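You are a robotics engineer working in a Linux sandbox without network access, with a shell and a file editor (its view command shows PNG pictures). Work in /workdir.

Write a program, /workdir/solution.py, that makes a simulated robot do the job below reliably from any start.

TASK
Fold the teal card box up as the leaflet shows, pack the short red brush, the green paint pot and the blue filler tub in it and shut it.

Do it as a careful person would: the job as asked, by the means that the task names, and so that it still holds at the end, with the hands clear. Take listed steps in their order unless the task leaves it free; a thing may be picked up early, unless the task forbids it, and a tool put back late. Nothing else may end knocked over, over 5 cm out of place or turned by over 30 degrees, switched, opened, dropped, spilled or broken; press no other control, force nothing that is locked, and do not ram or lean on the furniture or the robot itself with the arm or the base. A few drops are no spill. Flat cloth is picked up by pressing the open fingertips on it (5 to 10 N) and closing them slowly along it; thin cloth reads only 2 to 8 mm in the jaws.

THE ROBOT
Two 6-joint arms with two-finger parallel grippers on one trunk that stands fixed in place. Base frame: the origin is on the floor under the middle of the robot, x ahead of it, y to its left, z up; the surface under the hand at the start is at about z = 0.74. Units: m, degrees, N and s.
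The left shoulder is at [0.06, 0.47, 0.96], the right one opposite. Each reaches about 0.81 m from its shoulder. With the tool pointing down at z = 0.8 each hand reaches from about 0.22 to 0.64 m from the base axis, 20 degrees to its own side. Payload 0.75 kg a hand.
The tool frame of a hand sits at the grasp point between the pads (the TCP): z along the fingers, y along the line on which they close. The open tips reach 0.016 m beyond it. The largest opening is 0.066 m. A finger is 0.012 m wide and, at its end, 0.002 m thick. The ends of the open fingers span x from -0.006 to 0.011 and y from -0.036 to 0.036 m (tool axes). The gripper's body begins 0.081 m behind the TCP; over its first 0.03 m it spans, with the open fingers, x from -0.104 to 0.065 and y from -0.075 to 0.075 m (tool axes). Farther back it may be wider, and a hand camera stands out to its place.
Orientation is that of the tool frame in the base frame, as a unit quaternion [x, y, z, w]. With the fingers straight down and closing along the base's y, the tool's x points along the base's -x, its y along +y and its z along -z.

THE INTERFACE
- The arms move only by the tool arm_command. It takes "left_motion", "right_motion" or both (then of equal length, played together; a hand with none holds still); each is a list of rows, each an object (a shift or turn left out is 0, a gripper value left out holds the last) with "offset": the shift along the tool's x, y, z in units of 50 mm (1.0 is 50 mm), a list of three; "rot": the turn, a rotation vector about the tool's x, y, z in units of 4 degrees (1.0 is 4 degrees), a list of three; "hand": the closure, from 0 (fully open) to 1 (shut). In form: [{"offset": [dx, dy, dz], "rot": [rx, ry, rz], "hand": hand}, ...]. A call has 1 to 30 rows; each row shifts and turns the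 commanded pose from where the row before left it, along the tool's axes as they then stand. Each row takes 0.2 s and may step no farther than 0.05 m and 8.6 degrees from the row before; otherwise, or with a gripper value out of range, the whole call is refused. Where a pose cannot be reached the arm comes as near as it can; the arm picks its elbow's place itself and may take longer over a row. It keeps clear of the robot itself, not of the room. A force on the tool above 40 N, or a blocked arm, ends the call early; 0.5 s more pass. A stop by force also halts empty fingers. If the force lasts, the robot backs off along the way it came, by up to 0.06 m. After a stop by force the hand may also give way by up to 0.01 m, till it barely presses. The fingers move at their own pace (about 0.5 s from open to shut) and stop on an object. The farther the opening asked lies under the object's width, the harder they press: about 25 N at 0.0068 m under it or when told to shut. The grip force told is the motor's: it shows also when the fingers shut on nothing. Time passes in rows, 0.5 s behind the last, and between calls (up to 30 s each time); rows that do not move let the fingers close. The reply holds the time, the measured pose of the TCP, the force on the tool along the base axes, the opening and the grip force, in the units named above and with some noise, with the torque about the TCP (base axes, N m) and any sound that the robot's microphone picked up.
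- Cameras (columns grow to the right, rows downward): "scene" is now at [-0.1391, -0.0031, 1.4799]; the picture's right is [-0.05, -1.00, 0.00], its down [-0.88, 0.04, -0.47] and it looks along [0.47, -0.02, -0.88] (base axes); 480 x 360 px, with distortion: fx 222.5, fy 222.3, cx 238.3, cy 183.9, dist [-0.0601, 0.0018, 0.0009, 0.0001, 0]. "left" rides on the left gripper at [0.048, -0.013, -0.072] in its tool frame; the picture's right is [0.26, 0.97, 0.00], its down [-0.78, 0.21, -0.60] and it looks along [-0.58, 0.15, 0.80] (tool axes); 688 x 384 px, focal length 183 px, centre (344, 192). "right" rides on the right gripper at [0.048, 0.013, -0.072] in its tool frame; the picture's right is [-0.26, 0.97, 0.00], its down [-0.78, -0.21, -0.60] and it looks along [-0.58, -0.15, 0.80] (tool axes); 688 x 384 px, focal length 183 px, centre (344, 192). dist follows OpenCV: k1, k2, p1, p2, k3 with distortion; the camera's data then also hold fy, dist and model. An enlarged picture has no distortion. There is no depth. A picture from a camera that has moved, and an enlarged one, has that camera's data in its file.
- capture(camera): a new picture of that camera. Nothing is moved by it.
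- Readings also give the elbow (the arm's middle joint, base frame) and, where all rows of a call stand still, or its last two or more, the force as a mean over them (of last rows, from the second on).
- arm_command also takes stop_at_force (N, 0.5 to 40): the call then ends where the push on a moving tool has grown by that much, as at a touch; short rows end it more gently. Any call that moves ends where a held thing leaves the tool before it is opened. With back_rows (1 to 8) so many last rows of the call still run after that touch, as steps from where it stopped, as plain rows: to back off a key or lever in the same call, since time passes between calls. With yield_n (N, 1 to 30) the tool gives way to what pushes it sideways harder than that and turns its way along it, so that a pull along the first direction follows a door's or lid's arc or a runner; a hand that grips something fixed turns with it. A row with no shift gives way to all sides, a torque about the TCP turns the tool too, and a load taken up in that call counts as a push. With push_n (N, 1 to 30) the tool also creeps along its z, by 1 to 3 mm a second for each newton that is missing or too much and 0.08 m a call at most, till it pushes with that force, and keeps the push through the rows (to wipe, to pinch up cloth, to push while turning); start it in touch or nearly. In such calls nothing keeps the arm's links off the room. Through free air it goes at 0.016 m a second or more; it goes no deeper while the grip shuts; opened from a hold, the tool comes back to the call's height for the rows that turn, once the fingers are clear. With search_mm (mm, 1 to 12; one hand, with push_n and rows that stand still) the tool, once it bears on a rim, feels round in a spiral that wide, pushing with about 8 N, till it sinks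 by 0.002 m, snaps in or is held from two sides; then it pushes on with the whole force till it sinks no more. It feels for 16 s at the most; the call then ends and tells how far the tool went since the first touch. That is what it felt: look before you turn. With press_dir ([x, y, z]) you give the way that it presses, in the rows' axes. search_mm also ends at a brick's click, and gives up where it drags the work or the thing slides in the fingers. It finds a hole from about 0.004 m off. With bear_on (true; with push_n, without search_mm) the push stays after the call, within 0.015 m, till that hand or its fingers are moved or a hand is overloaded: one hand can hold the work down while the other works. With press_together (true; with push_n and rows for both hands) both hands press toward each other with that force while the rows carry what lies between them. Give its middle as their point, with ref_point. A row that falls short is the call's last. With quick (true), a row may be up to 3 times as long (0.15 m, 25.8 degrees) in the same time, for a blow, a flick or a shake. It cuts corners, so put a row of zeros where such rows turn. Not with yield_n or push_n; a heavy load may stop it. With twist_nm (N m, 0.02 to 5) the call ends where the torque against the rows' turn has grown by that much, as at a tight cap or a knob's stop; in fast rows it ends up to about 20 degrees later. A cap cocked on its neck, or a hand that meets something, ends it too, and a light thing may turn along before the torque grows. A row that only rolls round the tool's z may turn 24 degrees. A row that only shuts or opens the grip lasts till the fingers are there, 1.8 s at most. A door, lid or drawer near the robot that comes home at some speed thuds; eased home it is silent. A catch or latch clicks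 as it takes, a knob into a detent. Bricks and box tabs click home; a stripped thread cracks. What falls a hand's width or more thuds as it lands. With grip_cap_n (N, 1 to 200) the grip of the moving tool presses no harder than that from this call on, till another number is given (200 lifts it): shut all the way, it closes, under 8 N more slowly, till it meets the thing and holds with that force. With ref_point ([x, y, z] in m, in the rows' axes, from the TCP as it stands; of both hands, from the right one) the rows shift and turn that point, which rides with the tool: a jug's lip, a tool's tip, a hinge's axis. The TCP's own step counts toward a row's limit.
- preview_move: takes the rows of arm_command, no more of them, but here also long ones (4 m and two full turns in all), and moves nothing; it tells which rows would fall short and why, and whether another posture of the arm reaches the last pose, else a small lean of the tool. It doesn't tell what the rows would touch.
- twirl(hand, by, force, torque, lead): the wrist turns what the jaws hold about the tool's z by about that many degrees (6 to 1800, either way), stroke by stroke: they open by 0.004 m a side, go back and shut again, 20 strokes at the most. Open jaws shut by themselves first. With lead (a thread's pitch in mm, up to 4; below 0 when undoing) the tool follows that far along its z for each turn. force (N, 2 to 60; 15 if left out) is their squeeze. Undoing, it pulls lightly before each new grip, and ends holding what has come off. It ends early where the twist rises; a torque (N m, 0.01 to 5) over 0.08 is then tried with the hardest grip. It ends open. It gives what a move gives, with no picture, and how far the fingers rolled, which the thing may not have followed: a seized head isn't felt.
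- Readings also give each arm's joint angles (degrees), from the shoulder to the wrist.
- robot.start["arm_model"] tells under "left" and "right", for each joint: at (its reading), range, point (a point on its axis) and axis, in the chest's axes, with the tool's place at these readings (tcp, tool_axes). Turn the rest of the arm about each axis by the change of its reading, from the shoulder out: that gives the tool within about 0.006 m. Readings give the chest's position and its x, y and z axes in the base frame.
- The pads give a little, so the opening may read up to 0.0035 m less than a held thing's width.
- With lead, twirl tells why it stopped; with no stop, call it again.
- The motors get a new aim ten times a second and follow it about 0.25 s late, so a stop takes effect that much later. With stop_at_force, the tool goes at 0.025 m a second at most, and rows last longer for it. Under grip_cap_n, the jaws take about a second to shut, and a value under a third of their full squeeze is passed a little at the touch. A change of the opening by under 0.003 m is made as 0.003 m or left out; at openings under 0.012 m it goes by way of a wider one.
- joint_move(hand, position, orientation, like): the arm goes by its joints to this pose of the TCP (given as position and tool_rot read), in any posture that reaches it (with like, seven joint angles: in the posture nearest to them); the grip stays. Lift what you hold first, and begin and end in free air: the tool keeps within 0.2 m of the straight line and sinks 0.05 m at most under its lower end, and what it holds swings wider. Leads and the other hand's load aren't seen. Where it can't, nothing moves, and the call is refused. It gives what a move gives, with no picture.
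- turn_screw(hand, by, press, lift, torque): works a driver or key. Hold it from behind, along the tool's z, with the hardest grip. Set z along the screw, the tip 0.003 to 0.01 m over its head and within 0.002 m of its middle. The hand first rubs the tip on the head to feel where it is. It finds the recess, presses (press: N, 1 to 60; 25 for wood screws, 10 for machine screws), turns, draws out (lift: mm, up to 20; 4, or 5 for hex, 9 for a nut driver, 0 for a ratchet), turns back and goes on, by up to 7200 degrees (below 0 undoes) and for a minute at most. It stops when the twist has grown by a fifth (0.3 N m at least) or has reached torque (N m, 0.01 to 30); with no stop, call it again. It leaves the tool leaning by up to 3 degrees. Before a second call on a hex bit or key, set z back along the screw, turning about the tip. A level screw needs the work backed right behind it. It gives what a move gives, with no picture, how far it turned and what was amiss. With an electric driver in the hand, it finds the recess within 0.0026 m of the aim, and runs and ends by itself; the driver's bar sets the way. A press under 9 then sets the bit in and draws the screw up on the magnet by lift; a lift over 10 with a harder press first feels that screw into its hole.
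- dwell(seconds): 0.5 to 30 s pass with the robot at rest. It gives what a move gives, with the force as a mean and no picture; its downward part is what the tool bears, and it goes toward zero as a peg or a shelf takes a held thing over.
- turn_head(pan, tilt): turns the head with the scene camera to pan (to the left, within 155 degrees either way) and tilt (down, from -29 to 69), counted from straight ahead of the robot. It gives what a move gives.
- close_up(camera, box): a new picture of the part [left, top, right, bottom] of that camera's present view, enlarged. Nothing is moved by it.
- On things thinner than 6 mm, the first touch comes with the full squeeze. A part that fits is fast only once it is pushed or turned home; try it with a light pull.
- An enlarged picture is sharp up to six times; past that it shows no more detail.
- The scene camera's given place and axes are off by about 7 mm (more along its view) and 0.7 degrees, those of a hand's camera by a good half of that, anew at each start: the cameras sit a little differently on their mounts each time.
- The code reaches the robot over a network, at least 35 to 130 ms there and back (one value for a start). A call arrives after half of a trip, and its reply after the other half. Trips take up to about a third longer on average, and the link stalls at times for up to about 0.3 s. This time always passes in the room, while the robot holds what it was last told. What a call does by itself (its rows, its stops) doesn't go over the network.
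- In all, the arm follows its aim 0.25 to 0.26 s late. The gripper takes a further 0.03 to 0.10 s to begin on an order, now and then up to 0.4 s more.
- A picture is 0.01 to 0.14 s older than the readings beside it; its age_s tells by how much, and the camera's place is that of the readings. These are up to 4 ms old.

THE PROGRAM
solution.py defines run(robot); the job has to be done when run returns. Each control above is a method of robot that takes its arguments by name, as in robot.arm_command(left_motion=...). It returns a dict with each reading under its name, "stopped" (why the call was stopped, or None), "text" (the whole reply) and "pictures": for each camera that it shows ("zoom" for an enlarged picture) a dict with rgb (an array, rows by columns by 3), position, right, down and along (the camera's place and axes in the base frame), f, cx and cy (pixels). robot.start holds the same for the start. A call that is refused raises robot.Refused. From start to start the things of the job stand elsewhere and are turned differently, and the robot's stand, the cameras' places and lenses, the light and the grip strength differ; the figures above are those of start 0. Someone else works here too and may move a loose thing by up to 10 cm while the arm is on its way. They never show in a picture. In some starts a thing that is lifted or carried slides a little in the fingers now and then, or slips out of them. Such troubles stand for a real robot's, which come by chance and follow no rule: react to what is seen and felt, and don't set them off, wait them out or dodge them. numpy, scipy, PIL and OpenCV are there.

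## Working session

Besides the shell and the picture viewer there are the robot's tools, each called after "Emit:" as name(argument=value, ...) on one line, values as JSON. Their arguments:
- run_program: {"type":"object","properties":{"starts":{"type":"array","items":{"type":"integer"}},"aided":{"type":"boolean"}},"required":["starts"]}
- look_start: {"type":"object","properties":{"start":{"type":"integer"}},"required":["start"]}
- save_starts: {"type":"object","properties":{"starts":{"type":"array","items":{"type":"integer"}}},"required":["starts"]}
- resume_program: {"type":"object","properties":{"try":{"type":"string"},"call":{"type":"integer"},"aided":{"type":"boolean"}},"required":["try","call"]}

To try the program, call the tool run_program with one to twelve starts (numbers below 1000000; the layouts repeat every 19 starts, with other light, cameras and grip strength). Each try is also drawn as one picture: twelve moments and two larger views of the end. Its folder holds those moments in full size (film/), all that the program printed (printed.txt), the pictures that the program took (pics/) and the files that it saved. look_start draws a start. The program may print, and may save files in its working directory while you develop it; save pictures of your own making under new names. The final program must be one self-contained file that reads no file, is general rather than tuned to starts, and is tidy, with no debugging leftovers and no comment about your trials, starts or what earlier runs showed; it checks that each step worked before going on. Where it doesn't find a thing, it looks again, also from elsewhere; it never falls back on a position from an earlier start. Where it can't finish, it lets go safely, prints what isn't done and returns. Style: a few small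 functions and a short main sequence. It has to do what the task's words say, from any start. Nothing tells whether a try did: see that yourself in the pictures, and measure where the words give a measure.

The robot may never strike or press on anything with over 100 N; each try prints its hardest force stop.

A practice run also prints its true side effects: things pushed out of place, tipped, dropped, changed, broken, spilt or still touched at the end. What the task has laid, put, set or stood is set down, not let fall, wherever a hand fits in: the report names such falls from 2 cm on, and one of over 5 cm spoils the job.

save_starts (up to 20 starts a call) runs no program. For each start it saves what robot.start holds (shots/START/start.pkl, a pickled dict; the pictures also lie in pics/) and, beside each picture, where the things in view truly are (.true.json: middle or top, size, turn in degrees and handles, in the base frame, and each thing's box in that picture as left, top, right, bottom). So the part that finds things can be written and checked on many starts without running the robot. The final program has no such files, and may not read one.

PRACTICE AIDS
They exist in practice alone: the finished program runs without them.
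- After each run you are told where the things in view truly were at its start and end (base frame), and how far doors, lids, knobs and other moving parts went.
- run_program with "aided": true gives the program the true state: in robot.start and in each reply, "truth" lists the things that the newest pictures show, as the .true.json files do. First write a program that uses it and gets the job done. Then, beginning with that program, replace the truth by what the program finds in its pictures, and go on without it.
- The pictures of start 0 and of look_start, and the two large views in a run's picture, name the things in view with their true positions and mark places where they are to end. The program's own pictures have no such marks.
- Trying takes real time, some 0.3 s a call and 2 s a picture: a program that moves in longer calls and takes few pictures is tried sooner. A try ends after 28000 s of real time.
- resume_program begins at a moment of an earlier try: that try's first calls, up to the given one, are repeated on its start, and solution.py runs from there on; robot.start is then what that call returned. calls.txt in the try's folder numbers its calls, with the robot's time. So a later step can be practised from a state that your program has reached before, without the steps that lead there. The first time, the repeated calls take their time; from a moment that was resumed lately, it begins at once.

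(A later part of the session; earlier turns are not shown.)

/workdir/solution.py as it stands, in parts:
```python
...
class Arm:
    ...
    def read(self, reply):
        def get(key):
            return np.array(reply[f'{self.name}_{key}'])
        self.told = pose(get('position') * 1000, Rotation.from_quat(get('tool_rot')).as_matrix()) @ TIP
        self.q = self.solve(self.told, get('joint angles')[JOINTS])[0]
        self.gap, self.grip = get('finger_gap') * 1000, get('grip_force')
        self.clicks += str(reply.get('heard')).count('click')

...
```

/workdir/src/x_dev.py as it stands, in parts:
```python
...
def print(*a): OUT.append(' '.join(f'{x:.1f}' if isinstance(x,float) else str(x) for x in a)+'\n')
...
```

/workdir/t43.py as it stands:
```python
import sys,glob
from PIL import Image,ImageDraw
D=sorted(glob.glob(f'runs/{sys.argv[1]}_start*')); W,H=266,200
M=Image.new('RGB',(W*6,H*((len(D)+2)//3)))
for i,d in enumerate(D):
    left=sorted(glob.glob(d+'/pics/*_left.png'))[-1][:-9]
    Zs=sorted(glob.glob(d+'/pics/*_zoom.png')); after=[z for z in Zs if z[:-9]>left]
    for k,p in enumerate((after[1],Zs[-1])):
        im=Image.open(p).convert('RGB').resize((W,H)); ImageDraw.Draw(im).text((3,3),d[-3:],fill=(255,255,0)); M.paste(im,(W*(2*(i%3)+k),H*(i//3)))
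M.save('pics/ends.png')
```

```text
start 425: the program ran to its end; ended at 1031 s after 495 calls; force stops 0; side effects: none; picture: runs/082_start425/film.png
truly, at the start (base frame, m): teal card box middle [0.323, -0.21, 0.741], turned -164.0 degrees; short red brush middle [0.359, 0.228, 0.748], turned 42.0 degrees; teal card box inside top [0.324, -0.211, 0.743], turned -164.0 degrees; green paint pot middle [0.399, 0.072, 0.757], turned 161.0 degrees; blue filler tub middle [0.319, 0.057, 0.754], turned -85.0 degrees; teal card box left side middle [0.428, -0.18, 0.741], turned to 0.0 degrees (shut 90.0, open 0.0); teal card box front wall middle [0.294, -0.104, 0.741], turned to -0.0 degrees (shut 90.0, open 0.0); teal card box left front ear middle [0.398, -0.073, 0.741], turned to -0.0 degrees (shut 90.0, open 0.0); teal card box back wall middle [0.353, -0.315, 0.741], turned to -0.0 degrees (shut 90.0, open 0.0); teal card box left back ear middle [0.457, -0.285, 0.741], turned to 0.0 degrees (shut 90.0, open 0.0); teal card box wall top middle [0.287, -0.079, 0.741], turned to -0.0 degrees (shut 90.0, open 0.0); teal card box inner wall middle [0.28, -0.055, 0.741], turned to 0.0 degrees (shut 90.0, open 0.0); teal card box right side middle [0.218, -0.239, 0.741], turned to 0.0 degrees (shut 90.0, open 0.0); teal card box right back ear middle [0.247, -0.343, 0.741], turned to 0.0 degrees (shut 90.0, open 0.0); teal card box lid middle [0.38, -0.415, 0.741], turned to 0.0 degrees (shut 90.0, open 0.0); teal card box left lid wing middle [0.477, -0.391, 0.741], turned to 0.0 degrees (shut 90.0, open 0.0)
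truly, at the end (base frame, m): teal card box middle [0.336, -0.017, 0.741], turned 171.0 degrees; green paint pot middle [0.303, 0.003, 0.76], turned 151.0 degrees; leaflet middle [0.626, -0.48, 0.873], turned 90.0 degrees; teal card box back wall middle [0.323, -0.103, 0.764], turned to 90.5 degrees (shut 90.0, open 0.0); teal card box right back ear middle [0.263, -0.09, 0.764], turned to 90.0 degrees (shut 90.0, open 0.0); teal card box wall top middle [0.349, 0.065, 0.787], turned to 83.5 degrees (shut 90.0, open 0.0); teal card box front wall middle [0.349, 0.069, 0.764], turned to 89.4 degrees (shut 90.0, open 0.0); teal card box inner wall middle [0.348, 0.062, 0.765], turned to 95.5 degrees (shut 90.0, open 0.0); teal card box lid flap middle [0.348, 0.058, 0.763], turned to 89.0 degrees (shut 90.0, open 0.0); teal card box lid middle [0.335, -0.022, 0.784], turned to 91.4 degrees (shut 90.0, open 0.0); teal card box left lid wing middle [0.417, -0.032, 0.766], turned to 87.5 degrees (shut 90.0, open 0.0); teal card box left side middle [0.422, -0.03, 0.764], turned to 89.3 degrees (shut 90.0, open 0.0)
truly, parts that move: teal card box left side turns from 90 (shut) to 0 (open) degrees: 0 at the start, 0 to 147.8 on the way, 89.3 at the end; teal card box front wall turns from 90 (shut) to 0 (open) degrees: -0 at the start, -0.1 to 90.6 on the way, 89.4 at the end; teal card box left front ear turns from 90 (shut) to 0 (open) degrees: -0 at the start, -32.9 to 145 on the way, 89.6 at the end; teal card box back wall turns from 90 (shut) to 0 (open) degrees: -0 at the start, -0.3 to 90.6 on the way, 90.5 at the end; teal card box left back ear turns from 90 (shut) to 0 (open) degrees: 0 at the start, -32.8 to 149.8 on the way, 90 at the end; teal card box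 wall top turns from 90 (shut) to 0 (open) degrees: -0 at the start, -0 to 98.2 on the way, 83.5 at the end; teal card box inner wall turns from 90 (shut) to 0 (open) degrees: 0 at the start, 0 to 107.8 on the way, 95.5 at the end; teal card box right side turns from 90 (shut) to 0 (open) degrees: 0 at the start, 0 to 148.5 on the way, 88.9 at the end
The box is folded, packed and shut.

start 426: the program ran to its end; ended at 986 s after 475 calls; force stops 0; side effects: none; picture: runs/082_start426/film.png
truly, at the start (base frame, m): teal card box middle [0.401, -0.11, 0.741], turned 158.0 degrees; short red brush middle [0.446, 0.276, 0.748], turned 110.0 degrees; teal card box inside top [0.401, -0.112, 0.743], turned 158.0 degrees; green paint pot middle [0.55, 0.143, 0.757], turned -6.0 degrees; blue filler tub middle [0.322, 0.141, 0.754], turned 46.0 degrees; teal card box right front ear middle [0.342, 0.034, 0.741], turned to -0.0 degrees (shut 90.0, open 0.0); teal card box right side middle [0.3, -0.07, 0.741], turned to 0.0 degrees (shut 90.0, open 0.0); teal card box right back ear middle [0.26, -0.171, 0.741], turned to 0.0 degrees (shut 90.0, open 0.0); teal card box inner wall middle [0.461, 0.039, 0.741], turned to 0.0 degrees (shut 90.0, open 0.0); teal card box wall top middle [0.452, 0.015, 0.741], turned to -0.0 degrees (shut 90.0, open 0.0); teal card box back wall middle [0.361, -0.212, 0.741], turned to -0.0 degrees (shut 90.0, open 0.0); teal card box front wall middle [0.442, -0.009, 0.741], turned to -0.0 degrees (shut 90.0, open 0.0); teal card box right lid wing middle [0.229, -0.274, 0.741], turned to 0.0 degrees (shut 90.0, open 0.0); teal card box lid middle [0.322, -0.308, 0.741], turned to 0.0 degrees (shut 90.0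, open 0.0); teal card box left side middle [0.503, -0.151, 0.741], turned to 0.0 degrees (shut 90.0, open 0.0); teal card box left back ear middle [0.462, -0.252, 0.741], turned to 0.0 degrees (shut 90.0, open 0.0)
truly, at the end (base frame, m): teal card box middle [0.338, -0.016, 0.741], turned 172.0 degrees; teal card box inside top [0.338, -0.018, 0.743], turned 172.0 degrees; green paint pot middle [0.304, 0.004, 0.76], turned -16.0 degrees; blue filler tub middle [0.374, -0.007, 0.757], turned 37.0 degrees; teal card box back wall middle [0.325, -0.102, 0.764], turned to 90.5 degrees (shut 90.0, open 0.0); teal card box right back ear middle [0.265, -0.09, 0.764], turned to 90.0 degrees (shut 90.0, open 0.0); teal card box wall top middle [0.35, 0.066, 0.787], turned to 83.8 degrees (shut 90.0, open 0.0); teal card box front wall middle [0.351, 0.07, 0.764], turned to 89.4 degrees (shut 90.0, open 0.0); leaflet middle [0.676, -0.38, 0.873], turned 90.0 degrees; teal card box inner wall middle [0.35, 0.063, 0.765], turned to 95.2 degrees (shut 90.0, open 0.0); teal card box lid flap middle [0.349, 0.059, 0.762], turned to 88.8 degrees (shut 90.0, open 0.0); teal card box lid middle [0.337, -0.021, 0.784], turned to 91.6 degrees (shut 90.0, open 0.0); teal card box left lid wing middle [0.419, -0.03, 0.766], turned to 87.6 degrees (shut 90.0, open 0.0); teal card box left side middle [0.424, -0.029, 0.764], turned to 89.7 degrees (shut 90.0, open 0.0)
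truly, parts that move: teal card box right front ear turns from 90 (shut) to 0 (open) degrees: -0 at the start, -29.9 to 147 on the way, 89.6 at the end; teal card box right side turns from 90 (shut) to 0 (open) degrees: 0 at the start, 0 to 147.1 on the way, 88.9 at the end; teal card box right back ear turns from 90 (shut) to 0 (open) degrees: 0 at the start, -29.9 to 149.2 on the way, 90 at the end; teal card box inner wall turns from 90 (shut) to 0 (open) degrees: 0 at the start, 0 to 106.3 on the way, 95.2 at the end; teal card box wall top turns from 90 (shut) to 0 (open) degrees: -0 at the start, -0 to 98.5 on the way, 83.8 at the end; teal card box back wall turns from 90 (shut) to 0 (open) degrees: -0 at the start, -0.4 to 90.6 on the way, 90.5 at the end; teal card box front wall turns from 90 (shut) to 0 (open) degrees: -0 at the start, -0 to 90.5 on the way, 89.4 at the end; teal card box right lid wing turns from 90 (shut) to 0 (open) degrees: 0 at the start, 0 to 118.8 on the way, 86.6 at the end
The box is folded, packed and shut.

start 427: the program ran to its end; ended at 994 s after 489 calls; force stops 0; side effects: none; picture: runs/082_start427/film.png
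truly, at the start (base frame, m): teal card box middle [0.323, -0.25, 0.741], turned 159.0 degrees; short red brush middle [0.339, 0.183, 0.748], turned -23.0 degrees; teal card box inside top [0.323, -0.251, 0.743], turned 159.0 degrees; green paint pot middle [0.348, 0.07, 0.757], turned -71.0 degrees; blue filler tub middle [0.343, -0.007, 0.754], turned -70.0 degrees; teal card box left side middle [0.425, -0.289, 0.741], turned to 0.0 degrees (shut 90.0, open 0.0); teal card box front wall middle [0.362, -0.147, 0.741], turned to -0.0 degrees (shut 90.0, open 0.0); teal card box inner wall middle [0.381, -0.1, 0.741], turned to 0.0 degrees (shut 90.0, open 0.0); teal card box back wall middle [0.284, -0.352, 0.741], turned to -0.0 degrees (shut 90.0, open 0.0); teal card box right side middle [0.221, -0.21, 0.741], turned to 0.0 degrees (shut 90.0, open 0.0); leaflet middle [0.592, -0.037, 0.873], turned -91.0 degrees; teal card box wall top middle [0.372, -0.123, 0.741], turned to -0.0 degrees (shut 90.0, open 0.0); teal card box right front ear middle [0.261, -0.106, 0.741], turned to -0.0 degrees (shut 90.0, open 0.0); teal card box left front ear middle [0.465, -0.184, 0.741], turned to -0.0 degrees (shut 90.0, open 0.0); teal card box left back ear middle [0.386, -0.39, 0.741], turned to 0.0 degrees (shut 90.0, open 0.0); teal card box lid middle [0.247, -0.449, 0.741], turned to 0.0 degrees (shut 90.0, open 0.0)
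truly, at the end (base frame, m): teal card box middle [0.332, -0.013, 0.741], turned 169.0 degrees; teal card box inside top [0.332, -0.015, 0.743], turned 169.0 degrees; green paint pot middle [0.299, 0.009, 0.76], turned -104.0 degrees; leaflet middle [0.578, -0.53, 0.873], turned 90.0 degrees; teal card box back wall middle [0.316, -0.098, 0.764], turned to 90.5 degrees (shut 90.0, open 0.0); teal card box right back ear middle [0.256, -0.083, 0.764], turned to 90.0 degrees (shut 90.0, open 0.0); teal card box wall top middle [0.348, 0.069, 0.787], turned to 82.7 degrees (shut 90.0, open 0.0); teal card box front wall middle [0.349, 0.072, 0.764], turned to 89.4 degrees (shut 90.0, open 0.0); teal card box inner wall middle [0.347, 0.065, 0.765], turned to 96.3 degrees (shut 90.0, open 0.0); teal card box lid flap middle [0.347, 0.062, 0.762], turned to 88.6 degrees (shut 90.0, open 0.0); teal card box lid middle [0.332, -0.018, 0.783], turned to 91.8 degrees (shut 90.0, open 0.0); teal card box left lid wing middle [0.413, -0.031, 0.766], turned to 87.6 degrees (shut 90.0, open 0.0); teal card box left side middle [0.417, -0.03, 0.764], turned to 89.9 degrees (shut 90.0, open 0.0)
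truly, parts that move: teal card box left side turns from 90 (shut) to 0 (open) degrees: 0 at the start, 0 to 157 on the way, 89.9 at the end; teal card box front wall turns from 90 (shut) to 0 (open) degrees: -0 at the start, -0.1 to 90.6 on the way, 89.4 at the end; teal card box inner wall turns from 90 (shut) to 0 (open) degrees: 0 at the start, 0 to 109.4 on the way, 96.3 at the end; teal card box back wall turns from 90 (shut) to 0 (open) degrees: -0 at the start, -0.6 to 90.6 on the way, 90.5 at the end; teal card box right side turns from 90 (shut) to 0 (open) degrees: 0 at the start, 0 to 148.7 on the way, 88.9 at the end; teal card box wall top turns from 90 (shut) to 0 (open) degrees: -0 at the start, -0 to 98.6 on the way, 82.7 at the end; teal card box right front ear turns from 90 (shut) to 0 (open) degrees: -0 at the start, -37.2 to 148.2 on the way, 89.6 at the end; teal card box left front ear turns from 90 (shut) to 0 (open) degrees: -0 at the start, -66 to 149.2 on the way, 89.6 at the end
The box is folded, packed and shut.

start 428: the program ran to its end; ended at 1009 s after 490 calls; force stops 0; side effects: none; picture: runs/082_start428/film.png
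truly, at the start (base frame, m): teal card box middle [0.355, -0.221, 0.741], turned -177.0 degrees; short red brush middle [0.45, 0.161, 0.748], turned 87.0 degrees; teal card box inside top [0.355, -0.222, 0.743], turned -177.0 degrees; green paint pot middle [0.294, 0.062, 0.757], turned 168.0 degrees; blue filler tub middle [0.485, 0.038, 0.754], turned -136.0 degrees; teal card box left side middle [0.464, -0.215, 0.741], turned to 0.0 degrees (shut 90.0, open 0.0); teal card box left back ear middle [0.469, -0.323, 0.741], turned to 0.0 degrees (shut 90.0, open 0.0); teal card box back wall middle [0.36, -0.33, 0.741], turned to -0.0 degrees (shut 90.0, open 0.0); teal card box left front ear middle [0.457, -0.103, 0.741], turned to -0.0 degrees (shut 90.0, open 0.0); teal card box front wall middle [0.349, -0.111, 0.741], turned to -0.0 degrees (shut 90.0, open 0.0); teal card box left lid wing middle [0.465, -0.431, 0.741], turned to 0.0 degrees (shut 90.0, open 0.0); teal card box wall top middle [0.347, -0.086, 0.741], turned to -0.0 degrees (shut 90.0, open 0.0); teal card box lid middle [0.366, -0.433, 0.741], turned to 0.0 degrees (shut 90.0, open 0.0); teal card box right side middle [0.246, -0.226, 0.741], turned to 0.0 degrees (shut 90.0, open 0.0); teal card box right back ear middle [0.252, -0.335, 0.741], turned to 0.0 degrees (shut 90.0, open 0.0); teal card box inner wall middle [0.346, -0.06, 0.741], turned to 0.0 degrees (shut 90.0, open 0.0)
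truly, at the end (base frame, m): teal card box middle [0.351, -0.009, 0.741], turned 173.0 degrees; teal card box inside top [0.35, -0.01, 0.743], turned 173.0 degrees; green paint pot middle [0.313, 0.01, 0.76], turned 162.0 degrees; teal card box back wall middle [0.34, -0.094, 0.764], turned to 90.5 degrees (shut 90.0, open 0.0); teal card box wall top middle [0.361, 0.074, 0.787], turned to 82.5 degrees (shut 90.0, open 0.0); teal card box right back ear middle [0.279, -0.083, 0.764], turned to 90.1 degrees (shut 90.0, open 0.0); teal card box front wall middle [0.362, 0.077, 0.764], turned to 89.4 degrees (shut 90.0, open 0.0); teal card box inner wall middle [0.361, 0.07, 0.765], turned to 96.5 degrees (shut 90.0, open 0.0); teal card box lid flap middle [0.36, 0.067, 0.764], turned to 89.5 degrees (shut 90.0, open 0.0); leaflet middle [0.676, -0.48, 0.873], turned 90.0 degrees; teal card box lid middle [0.35, -0.013, 0.784], turned to 90.9 degrees (shut 90.0, open 0.0)
truly, parts that move: teal card box left side turns from 90 (shut) to 0 (open) degrees: 0 at the start, 0 to 147.7 on the way, 89.2 at the end; teal card box left back ear turns from 90 (shut) to 0 (open) degrees: 0 at the start, -32.7 to 149.3 on the way, 90.1 at the end; teal card box back wall turns from 90 (shut) to 0 (open) degrees: -0 at the start, -0.8 to 90.6 on the way, 90.5 at the end; teal card box left front ear turns from 90 (shut) to 0 (open) degrees: -0 at the start, -32.8 to 145.4 on the way, 89.6 at the end; teal card box front wall turns from 90 (shut) to 0 (open) degrees: -0 at the start, -0.1 to 90.6 on the way, 89.4 at the end; teal card box left lid wing turns from 90 (shut) to 0 (open) degrees: 0 at the start, 0 to 114.5 on the way, 87.5 at the end; teal card box wall top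 turns from 90 (shut) to 0 (open) degrees: -0 at the start, -0 to 98.6 on the way, 82.5 at the end; teal card box lid turns from 90 (shut) to 0 (open) degrees: 0 at the start, -0.6 to 90.9 on the way, 90.9 at the end
The box is folded, packed and shut.

start 429: the program ran to its end; ended at 977 s after 476 calls; force stops 0; side effects: none; picture: runs/082_start429/film.png
truly, at the start (base frame, m): teal card box middle [0.326, -0.176, 0.741], turned -176.0 degrees; short red brush middle [0.307, 0.168, 0.748], turned -147.0 degrees; teal card box inside top [0.326, -0.177, 0.743], turned -176.0 degrees; green paint pot middle [0.398, 0.083, 0.757], turned 74.0 degrees; blue filler tub middle [0.35, 0.255, 0.754], turned -4.0 degrees; teal card box front wall middle [0.317, -0.067, 0.741], turned to -0.0 degrees (shut 90.0, open 0.0); teal card box wall top middle [0.315, -0.041, 0.741], turned to -0.0 degrees (shut 90.0, open 0.0); teal card box left side middle [0.434, -0.167, 0.741], turned to 0.0 degrees (shut 90.0, open 0.0); teal card box right side middle [0.217, -0.184, 0.741], turned to 0.0 degrees (shut 90.0, open 0.0); leaflet middle [0.621, 0.101, 0.873], turned -85.0 degrees; teal card box inner wall middle [0.313, -0.015, 0.741], turned to 0.0 degrees (shut 90.0, open 0.0); teal card box left front ear middle [0.426, -0.056, 0.741], turned to -0.0 degrees (shut 90.0, open 0.0); teal card box right front ear middle [0.208, -0.072, 0.741], turned to -0.0 degrees (shut 90.0, open 0.0); teal card box back wall middle [0.334, -0.284, 0.741], turned to -0.0 degrees (shut 90.0, open 0.0); teal card box left back ear middle [0.442, -0.276, 0.741], turned to 0.0 degrees (shut 90.0, open 0.0); teal card box right back ear middle [0.225,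 -0.292, 0.741], turned to 0.0 degrees (shut 90.0, open 0.0)
truly, at the end (base frame, m): teal card box middle [0.349, -0.01, 0.741], turned 170.0 degrees; green paint pot middle [0.315, 0.009, 0.76], turned 65.0 degrees; leaflet middle [0.626, -0.43, 0.873], turned 90.0 degrees; teal card box back wall middle [0.334, -0.096, 0.764], turned to 90.5 degrees (shut 90.0, open 0.0); teal card box wall top middle [0.363, 0.072, 0.787], turned to 82.2 degrees (shut 90.0, open 0.0); teal card box right back ear middle [0.274, -0.082, 0.764], turned to 90.0 degrees (shut 90.0, open 0.0); teal card box front wall middle [0.363, 0.075, 0.764], turned to 89.4 degrees (shut 90.0, open 0.0); teal card box inner wall middle [0.362, 0.068, 0.765], turned to 96.8 degrees (shut 90.0, open 0.0); teal card box lid flap middle [0.361, 0.065, 0.766], turned to 90.1 degrees (shut 90.0, open 0.0); teal card box lid middle [0.348, -0.015, 0.785], turned to 90.3 degrees (shut 90.0, open 0.0)
truly, parts that move: teal card box front wall turns from 90 (shut) to 0 (open) degrees: -0 at the start, -0.1 to 90.5 on the way, 89.4 at the end; teal card box wall top turns from 90 (shut) to 0 (open) degrees: -0 at the start, -0 to 98.3 on the way, 82.2 at the end; teal card box left side turns from 90 (shut) to 0 (open) degrees: 0 at the start, 0 to 148.1 on the way, 89.1 at the end; teal card box right side turns from 90 (shut) to 0 (open) degrees: 0 at the start, 0 to 149.8 on the way, 88.9 at the end; teal card box inner wall turns from 90 (shut) to 0 (open) degrees: 0 at the start, 0 to 106.2 on the way, 96.8 at the end; teal card box left front ear turns from 90 (shut) to 0 (open) degrees: -0 at the start, -34.2 to 146 on the way, 89.6 at the end; teal card box right front ear turns from 90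 (shut) to 0 (open) degrees: -0 at the start, -41.6 to 150 on the way, 89.6 at the end; teal card box back wall turns from 90 (shut) to 0 (open) degrees: -0 at the start, -0.3 to 90.6 on the way, 90.5 at the end
The box is folded, packed and shut.

start 430: the program ran to its end; ended at 1031 s after 514 calls; force stops 0; side effects: none; picture: runs/082_start430/film.png
truly, at the start (base frame, m): teal card box middle [0.364, -0.127, 0.741], turned 154.0 degrees; short red brush middle [0.439, 0.121, 0.748], turned -178.0 degrees; teal card box inside top [0.363, -0.129, 0.743], turned 154.0 degrees; green paint pot middle [0.318, 0.134, 0.757], turned 29.0 degrees; blue filler tub middle [0.498, 0.192, 0.754], turned -92.0 degrees; teal card box right side middle [0.266, -0.079, 0.741], turned to 0.0 degrees (shut 90.0, open 0.0); teal card box back wall middle [0.316, -0.225, 0.741], turned to -0.0 degrees (shut 90.0, open 0.0); teal card box right back ear middle [0.219, -0.177, 0.741], turned to 0.0 degrees (shut 90.0, open 0.0); teal card box right front ear middle [0.315, 0.021, 0.741], turned to -0.0 degrees (shut 90.0, open 0.0); teal card box front wall middle [0.412, -0.029, 0.741], turned to -0.0 degrees (shut 90.0, open 0.0); teal card box left side middle [0.462, -0.175, 0.741], turned to 0.0 degrees (shut 90.0, open 0.0); teal card box inner wall middle [0.434, 0.017, 0.741], turned to 0.0 degrees (shut 90.0, open 0.0); teal card box wall top middle [0.423, -0.005, 0.741], turned to -0.0 degrees (shut 90.0, open 0.0); teal card box left back ear middle [0.415, -0.272, 0.741], turned to 0.0 degrees (shut 90.0, open 0.0); teal card box left front ear middle [0.511, -0.074, 0.741], turned to -0.0 degrees (shut 90.0, open 0.0); teal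 card box lid middle [0.271, -0.319, 0.741], turned to 0.0 degrees (shut 90.0, open 0.0)
truly, at the end (base frame, m): teal card box middle [0.356, 0.011, 0.741], turned 174.0 degrees; green paint pot middle [0.321, 0.028, 0.76], turned 24.0 degrees; leaflet middle [0.626, -0.48, 0.873], turned 90.0 degrees; teal card box wall top middle [0.365, 0.094, 0.787], turned to 83.7 degrees (shut 90.0, open 0.0); teal card box front wall middle [0.365, 0.098, 0.764], turned to 89.4 degrees (shut 90.0, open 0.0); teal card box inner wall middle [0.365, 0.091, 0.765], turned to 95.4 degrees (shut 90.0, open 0.0); teal card box back wall middle [0.347, -0.075, 0.764], turned to 90.3 degrees (shut 90.0, open 0.0); teal card box lid flap middle [0.364, 0.087, 0.762], turned to 88.3 degrees (shut 90.0, open 0.0); teal card box right back ear middle [0.286, -0.065, 0.764], turned to 89.8 degrees (shut 90.0, open 0.0); teal card box right side middle [0.27, 0.021, 0.764], turned to 89.5 degrees (shut 90.0, open 0.0); teal card box right lid wing middle [0.274, 0.018, 0.766], turned to 87.6 degrees (shut 90.0, open 0.0)
truly, parts that move: teal card box right side turns from 90 (shut) to 0 (open) degrees: 0 at the start, 0 to 151.1 on the way, 89.5 at the end; teal card box back wall turns from 90 (shut) to 0 (open) degrees: -0 at the start, -0.5 to 90.6 on the way, 90.3 at the end; teal card box right back ear turns from 90 (shut) to 0 (open) degrees: 0 at the start, -46.6 to 148.9 on the way, 89.8 at the end; teal card box right front ear turns from 90 (shut) to 0 (open) degrees: -0 at the start, -46.7 to 150.2 on the way, 89.6 at the end; teal card box front wall turns from 90 (shut) to 0 (open) degrees: -0 at the start, -0.1 to 90.5 on the way, 89.4 at the end; teal card box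 left side turns from 90 (shut) to 0 (open) degrees: 0 at the start, 0 to 158.5 on the way, 89.9 at the end; teal card box inner wall turns from 90 (shut) to 0 (open) degrees: 0 at the start, 0 to 106.7 on the way, 95.4 at the end; teal card box wall top turns from 90 (shut) to 0 (open) degrees: -0 at the start, -0 to 98.2 on the way, 83.7 at the end
The box is folded, packed and shut.

start 431: the program ran to its end; ended at 970 s after 486 calls; force stops 0; side effects: none; picture: runs/082_start431/film.png
truly, at the start (base frame, m): teal card box middle [0.373, -0.129, 0.741], turned 176.0 degrees; short red brush middle [0.351, 0.24, 0.748], turned -40.0 degrees; teal card box inside top [0.373, -0.13, 0.743], turned 176.0 degrees; green paint pot middle [0.451, 0.106, 0.757], turned -49.0 degrees; blue filler tub middle [0.454, 0.214, 0.754], turned 169.0 degrees; teal card box front wall middle [0.379, -0.02, 0.741], turned to -0.0 degrees (shut 90.0, open 0.0); teal card box right side middle [0.264, -0.122, 0.741], turned to 0.0 degrees (shut 90.0, open 0.0); teal card box wall top middle [0.381, 0.006, 0.741], turned to -0.0 degrees (shut 90.0, open 0.0); teal card box right front ear middle [0.271, -0.01, 0.741], turned to -0.0 degrees (shut 90.0, open 0.0); teal card box inner wall middle [0.383, 0.032, 0.741], turned to 0.0 degrees (shut 90.0, open 0.0); teal card box left side middle [0.482, -0.135, 0.741], turned to 0.0 degrees (shut 90.0, open 0.0); teal card box back wall middle [0.366, -0.238, 0.741], turned to -0.0 degrees (shut 90.0, open 0.0); teal card box right back ear middle [0.257, -0.23, 0.741], turned to 0.0 degrees (shut 90.0, open 0.0); teal card box left front ear middle [0.488, -0.024, 0.741], turned to -0.0 degrees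 (shut 90.0, open 0.0); teal card box left back ear middle [0.475, -0.244, 0.741], turned to 0.0 degrees (shut 90.0, open 0.0); leaflet middle [0.628, 0.066, 0.873], turned -84.0 degrees
truly, at the end (base frame, m): teal card box middle [0.339, -0.015, 0.741], turned 169.0 degrees; short red brush middle [0.328, -0.062, 0.751], turned -12.0 degrees; teal card box inside top [0.339, -0.017, 0.743], turned 169.0 degrees; green paint pot middle [0.306, 0.003, 0.76], turned -61.0 degrees; blue filler tub middle [0.375, -0.011, 0.757], turned 158.0 degrees; leaflet middle [0.626, -0.43, 0.873], turned 90.0 degrees; teal card box back wall middle [0.323, -0.1, 0.764], turned to 90.5 degrees (shut 90.0, open 0.0); teal card box left back ear middle [0.384, -0.108, 0.764], turned to 90.0 degrees (shut 90.0, open 0.0); teal card box right back ear middle [0.264, -0.085, 0.764], turned to 90.1 degrees (shut 90.0, open 0.0); teal card box wall top middle [0.355, 0.067, 0.787], turned to 82.7 degrees (shut 90.0, open 0.0); teal card box front wall middle [0.356, 0.07, 0.764], turned to 89.4 degrees (shut 90.0, open 0.0); teal card box inner wall middle [0.354, 0.063, 0.765], turned to 96.3 degrees (shut 90.0, open 0.0); teal card box lid flap middle [0.354, 0.06, 0.762], turned to 88.6 degrees (shut 90.0, open 0.0); teal card box lid middle [0.339, -0.019, 0.783], turned to 91.8 degrees (shut 90.0, open 0.0); teal card box left lid wing middle [0.42, -0.033, 0.766], turned to 87.6 degrees (shut 90.0, open 0.0); teal card box left side middle [0.425, -0.031, 0.764], turned to 89.4 degrees (shut 90.0, open 0.0)
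truly, parts that move: teal card box front wall turns from 90 (shut) to 0 (open) degrees: -0 at the start, -0.1 to 90.5 on the way, 89.4 at the end; teal card box right side turns from 90 (shut) to 0 (open) degrees: 0 at the start, 0 to 151.7 on the way, 90.1 at the end; teal card box wall top turns from 90 (shut) to 0 (open) degrees: -0 at the start, -0 to 98.4 on the way, 82.7 at the end; teal card box right front ear turns from 90 (shut) to 0 (open) degrees: -0 at the start, -48.5 to 150.6 on the way, 89.6 at the end; teal card box inner wall turns from 90 (shut) to 0 (open) degrees: 0 at the start, 0 to 108.1 on the way, 96.3 at the end; teal card box left side turns from 90 (shut) to 0 (open) degrees: 0 at the start, 0 to 147.1 on the way, 89.4 at the end; teal card box back wall turns from 90 (shut) to 0 (open) degrees: -0 at the start, -0.3 to 90.6 on the way, 90.5 at the end; teal card box right back ear turns from 90 (shut) to 0 (open) degrees: 0 at the start, -48.4 to 150.9 on the way, 90.1 at the end
The box is folded, packed and shut.

start 434: the program ran to its end; ended at 1013 s after 497 calls; force stops 0; side effects: none; picture: runs/082_start434/film.png
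truly, at the start (base frame, m): teal card box middle [0.342, -0.238, 0.741], turned 147.0 degrees; short red brush middle [0.292, 0.065, 0.748], turned 132.0 degrees; teal card box inside top [0.341, -0.239, 0.743], turned 147.0 degrees; green paint pot middle [0.444, 0.054, 0.757], turned 99.0 degrees; blue filler tub middle [0.436, 0.201, 0.754], turned -65.0 degrees; teal card box right front ear middle [0.311, -0.085, 0.741], turned to -0.0 degrees (shut 90.0, open 0.0); teal card box front wall middle [0.401, -0.146, 0.741], turned to -0.0 degrees (shut 90.0, open 0.0); teal card box left side middle [0.433, -0.297, 0.741], turned to 0.0 degrees (shut 90.0, open 0.0); teal card box wall top middle [0.415, -0.125, 0.741], turned to -0.0 degrees (shut 90.0, open 0.0); teal card box right side middle [0.25, -0.179, 0.741], turned to 0.0 degrees (shut 90.0, open 0.0); teal card box back wall middle [0.282, -0.33, 0.741], turned to -0.0 degrees (shut 90.0, open 0.0); teal card box inner wall middle [0.429, -0.103, 0.741], turned to 0.0 degrees (shut 90.0, open 0.0); teal card box left front ear middle [0.494, -0.204, 0.741], turned to -0.0 degrees (shut 90.0, open 0.0); teal card box left back ear middle [0.374, -0.388, 0.741], turned to 0.0 degrees (shut 90.0, open 0.0); leaflet middle [0.644, 0.006, 0.873], turned -85.0 degrees; teal card box lid middle [0.225, -0.417, 0.741], turned to -0.0 degrees (shut 90.0, open 0.0)
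truly, at the end (base frame, m): teal card box middle [0.337, 0.007, 0.741], turned 175.0 degrees; teal card box inside top [0.337, 0.006, 0.743], turned 175.0 degrees; green paint pot middle [0.3, 0.023, 0.76], turned 93.0 degrees; teal card box wall top middle [0.345, 0.091, 0.787], turned to 82.4 degrees (shut 90.0, open 0.0); leaflet middle [0.626, -0.53, 0.873], turned 90.0 degrees; teal card box front wall middle [0.345, 0.094, 0.764], turned to 89.4 degrees (shut 90.0, open 0.0); teal card box back wall middle [0.33, -0.079, 0.764], turned to 90.5 degrees (shut 90.0, open 0.0); teal card box inner wall middle [0.344, 0.087, 0.765], turned to 96.6 degrees (shut 90.0, open 0.0); teal card box lid flap middle [0.344, 0.084, 0.765], turned to 89.8 degrees (shut 90.0, open 0.0); teal card box right back ear middle [0.269, -0.07, 0.764], turned to 90.0 degrees (shut 90.0, open 0.0); teal card box right side middle [0.251, 0.015, 0.764], turned to 89.2 degrees (shut 90.0, open 0.0); teal card box right lid wing middle [0.255, 0.013, 0.768], turned to 87.5 degrees (shut 90.0, open 0.0); teal card box lid middle [0.337, 0.003, 0.785], turned to 90.5 degrees (shut 90.0, open 0.0)
truly, parts that move: teal card box right front ear turns from 90 (shut) to 0 (open) degrees: -0 at the start, -33.8 to 150.2 on the way, 89.6 at the end; teal card box front wall turns from 90 (shut) to 0 (open) degrees: -0 at the start, -0.1 to 90.3 on the way, 89.4 at the end; teal card box left side turns from 90 (shut) to 0 (open) degrees: 0 at the start, 0 to 148.5 on the way, 89.2 at the end; teal card box wall top turns from 90 (shut) to 0 (open) degrees: -0 at the start, -0 to 98.3 on the way, 82.4 at the end; teal card box right side turns from 90 (shut) to 0 (open) degrees: 0 at the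 start, 0 to 147.9 on the way, 89.2 at the end; teal card box back wall turns from 90 (shut) to 0 (open) degrees: -0 at the start, -0.5 to 90.6 on the way, 90.5 at the end; teal card box inner wall turns from 90 (shut) to 0 (open) degrees: 0 at the start, 0 to 106.3 on the way, 96.6 at the end; teal card box left front ear turns from 90 (shut) to 0 (open) degrees: -0 at the start, -36 to 146.1 on the way, 89.6 at the end
The box is folded, packed and shut.

start 438: the program ran to its end; ended at 1023 s after 507 calls; force stops 0; side effects: none; picture: runs/082_start438/film.png
truly, at the start (base frame, m): teal card box middle [0.436, -0.287, 0.741], turned 176.0 degrees; short red brush middle [0.428, 0.09, 0.748], turned -137.0 degrees; teal card box inside top [0.436, -0.289, 0.743], turned 176.0 degrees; green paint pot middle [0.549, -0.044, 0.757], turned 83.0 degrees; blue filler tub middle [0.458, -0.015, 0.754], turned -176.0 degrees; teal card box right side middle [0.327, -0.28, 0.741], turned to 0.0 degrees (shut 90.0, open 0.0); teal card box inner wall middle [0.447, -0.127, 0.741], turned to 0.0 degrees (shut 90.0, open 0.0); teal card box right back ear middle [0.32, -0.388, 0.741], turned to 0.0 degrees (shut 90.0, open 0.0); teal card box right front ear middle [0.335, -0.168, 0.741], turned to -0.0 degrees (shut 90.0, open 0.0); teal card box wall top middle [0.445, -0.152, 0.741], turned to -0.0 degrees (shut 90.0, open 0.0); teal card box back wall middle [0.428, -0.396, 0.741], turned to -0.0 degrees (shut 90.0, open 0.0); teal card box front wall middle [0.443, -0.178, 0.741], turned to -0.0 degrees (shut 90.0, open 0.0); teal card box left side middle [0.545, -0.294, 0.741], turned to 0.0 degrees (shut 90.0, open 0.0);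 teal card box right lid wing middle [0.322, -0.496, 0.741], turned to 0.0 degrees (shut 90.0, open 0.0); teal card box lid middle [0.421, -0.5, 0.741], turned to 0.0 degrees (shut 90.0, open 0.0); teal card box left back ear middle [0.537, -0.403, 0.741], turned to 0.0 degrees (shut 90.0, open 0.0)
truly, at the end (base frame, m): teal card box middle [0.34, -0.02, 0.741], turned 171.0 degrees; teal card box inside top [0.34, -0.022, 0.743], turned 171.0 degrees; green paint pot middle [0.308, -0.001, 0.76], turned 116.0 degrees; teal card box back wall middle [0.326, -0.105, 0.764], turned to 90.5 degrees (shut 90.0, open 0.0); teal card box right back ear middle [0.266, -0.092, 0.764], turned to 90.0 degrees (shut 90.0, open 0.0); teal card box wall top middle [0.354, 0.063, 0.787], turned to 81.9 degrees (shut 90.0, open 0.0); teal card box front wall middle [0.354, 0.066, 0.764], turned to 89.4 degrees (shut 90.0, open 0.0); teal card box inner wall middle [0.353, 0.059, 0.765], turned to 97.1 degrees (shut 90.0, open 0.0); teal card box lid flap middle [0.352, 0.056, 0.762], turned to 88.6 degrees (shut 90.0, open 0.0); leaflet middle [0.676, -0.53, 0.873], turned 90.0 degrees; teal card box lid middle [0.339, -0.024, 0.783], turned to 91.8 degrees (shut 90.0, open 0.0); teal card box left lid wing middle [0.421, -0.035, 0.766], turned to 87.6 degrees (shut 90.0, open 0.0); teal card box left side middle [0.426, -0.034, 0.764], turned to 89.7 degrees (shut 90.0, open 0.0); teal card box right lid wing middle [0.258, -0.009, 0.766], turned to 87.6 degrees (shut 90.0, open 0.0)
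truly, parts that move: teal card box right side turns from 90 (shut) to 0 (open) degrees: 0 at the start, 0 to 146.7 on the way, 88.9 at the end; teal card box inner wall turns from 90 (shut) to 0 (open) degrees: 0 at the start, 0 to 108.3 on the way, 97.1 at the end; teal card box right back ear turns from 90 (shut) to 0 (open) degrees: 0 at the start, -28.3 to 150 on the way, 90 at the end; teal card box right front ear turns from 90 (shut) to 0 (open) degrees: -0 at the start, -28.3 to 150.2 on the way, 89.6 at the end; teal card box wall top turns from 90 (shut) to 0 (open) degrees: -0 at the start, -0 to 97.6 on the way, 81.9 at the end; teal card box back wall turns from 90 (shut) to 0 (open) degrees: -0 at the start, -0.1 to 90.6 on the way, 90.5 at the end; teal card box front wall turns from 90 (shut) to 0 (open) degrees: -0 at the start, -0.1 to 90.4 on the way, 89.4 at the end; teal card box left side turns from 90 (shut) to 0 (open) degrees: 0 at the start, 0 to 151.7 on the way, 89.7 at the end
The box is folded, packed and shut.
```

```bash
cd /workdir && python3 t43.py 082 && cmp solution.py old/final_082.py && cat runs/082_start4*/printed.txt | grep -v "^The box" | cut -c1-200; python3 - <<'E'
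import re,glob
for s in 422,424:
    L=open(f'/workdir/runs/082_start{s}/calls.txt').read().split('\n')
    print(s,[l for l in L if 'stop' in l][:3], len(L), sorted(glob.glob(f'/workdir/runs/082_start{s}/film/*'))[:4])
E
```

```text
folding the near side up: a move fell short: stopped in row 10 (left hand): the force on the tool passed its limit at 40 N (the readings are from after the stop); the commanded pose is now the measure
laying the blank ready: a move fell short: stopped in row 11 (right hand): the force on the tool passed its limit at 40 N (the readings are from after the stop); the commanded pose is now the measured
422 [] 495 ['/workdir/runs/082_start422/film/00_0s.png', '/workdir/runs/082_start422/film/01_39s.png', '/workdir/runs/082_start422/film/02_79s.png', '/workdir/runs/082_start422/film/03_129s.png']
424 [] 506 ['/workdir/runs/082_start424/film/00_0s.png', '/workdir/runs/082_start424/film/01_37s.png', '/workdir/runs/082_start424/film/02_79s.png', '/workdir/runs/082_start424/film/03_120s.png']
```

View /workdir/pics/ends.png

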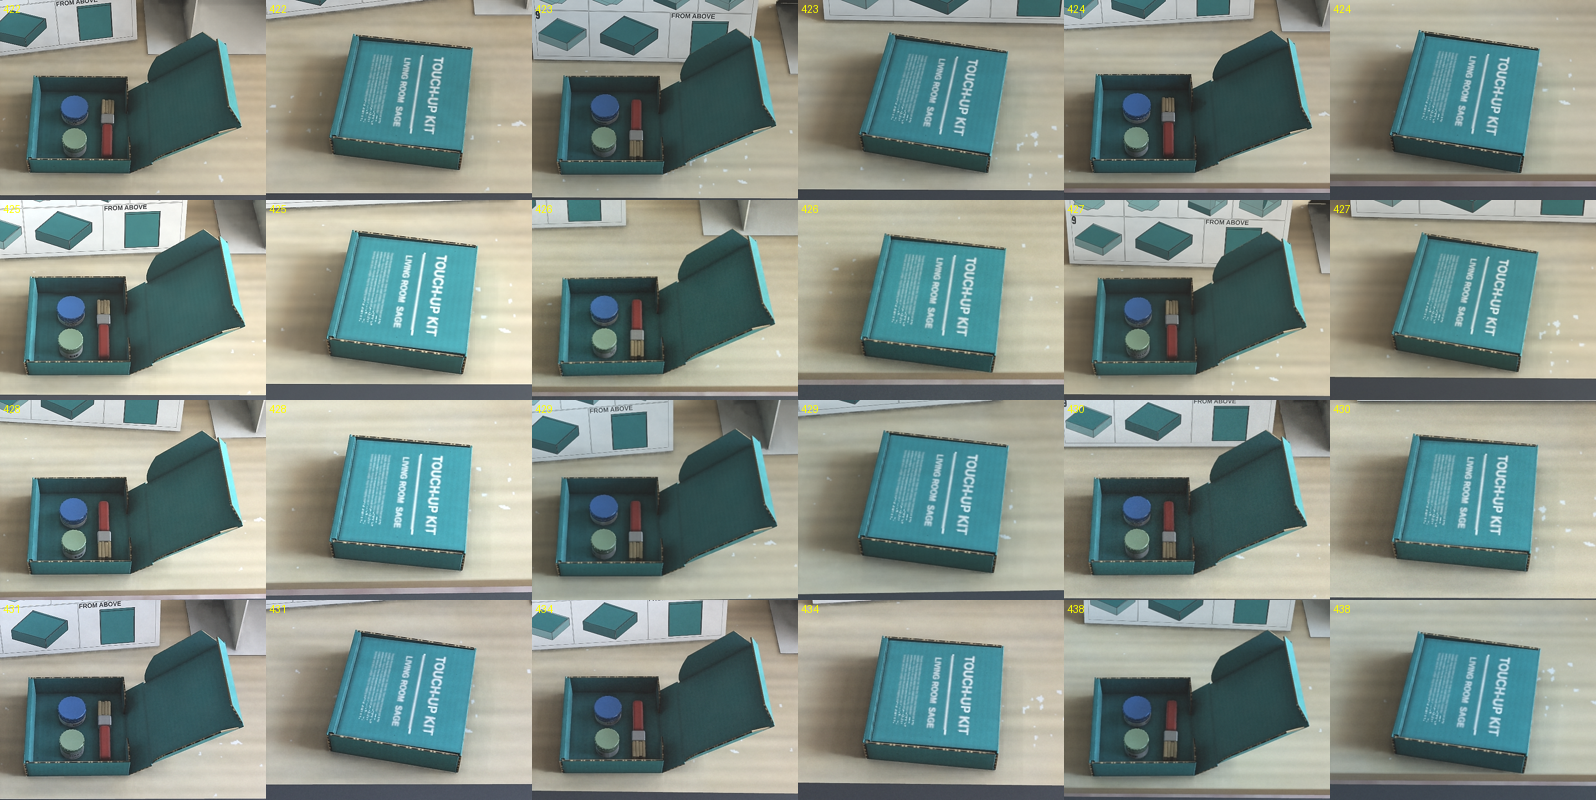

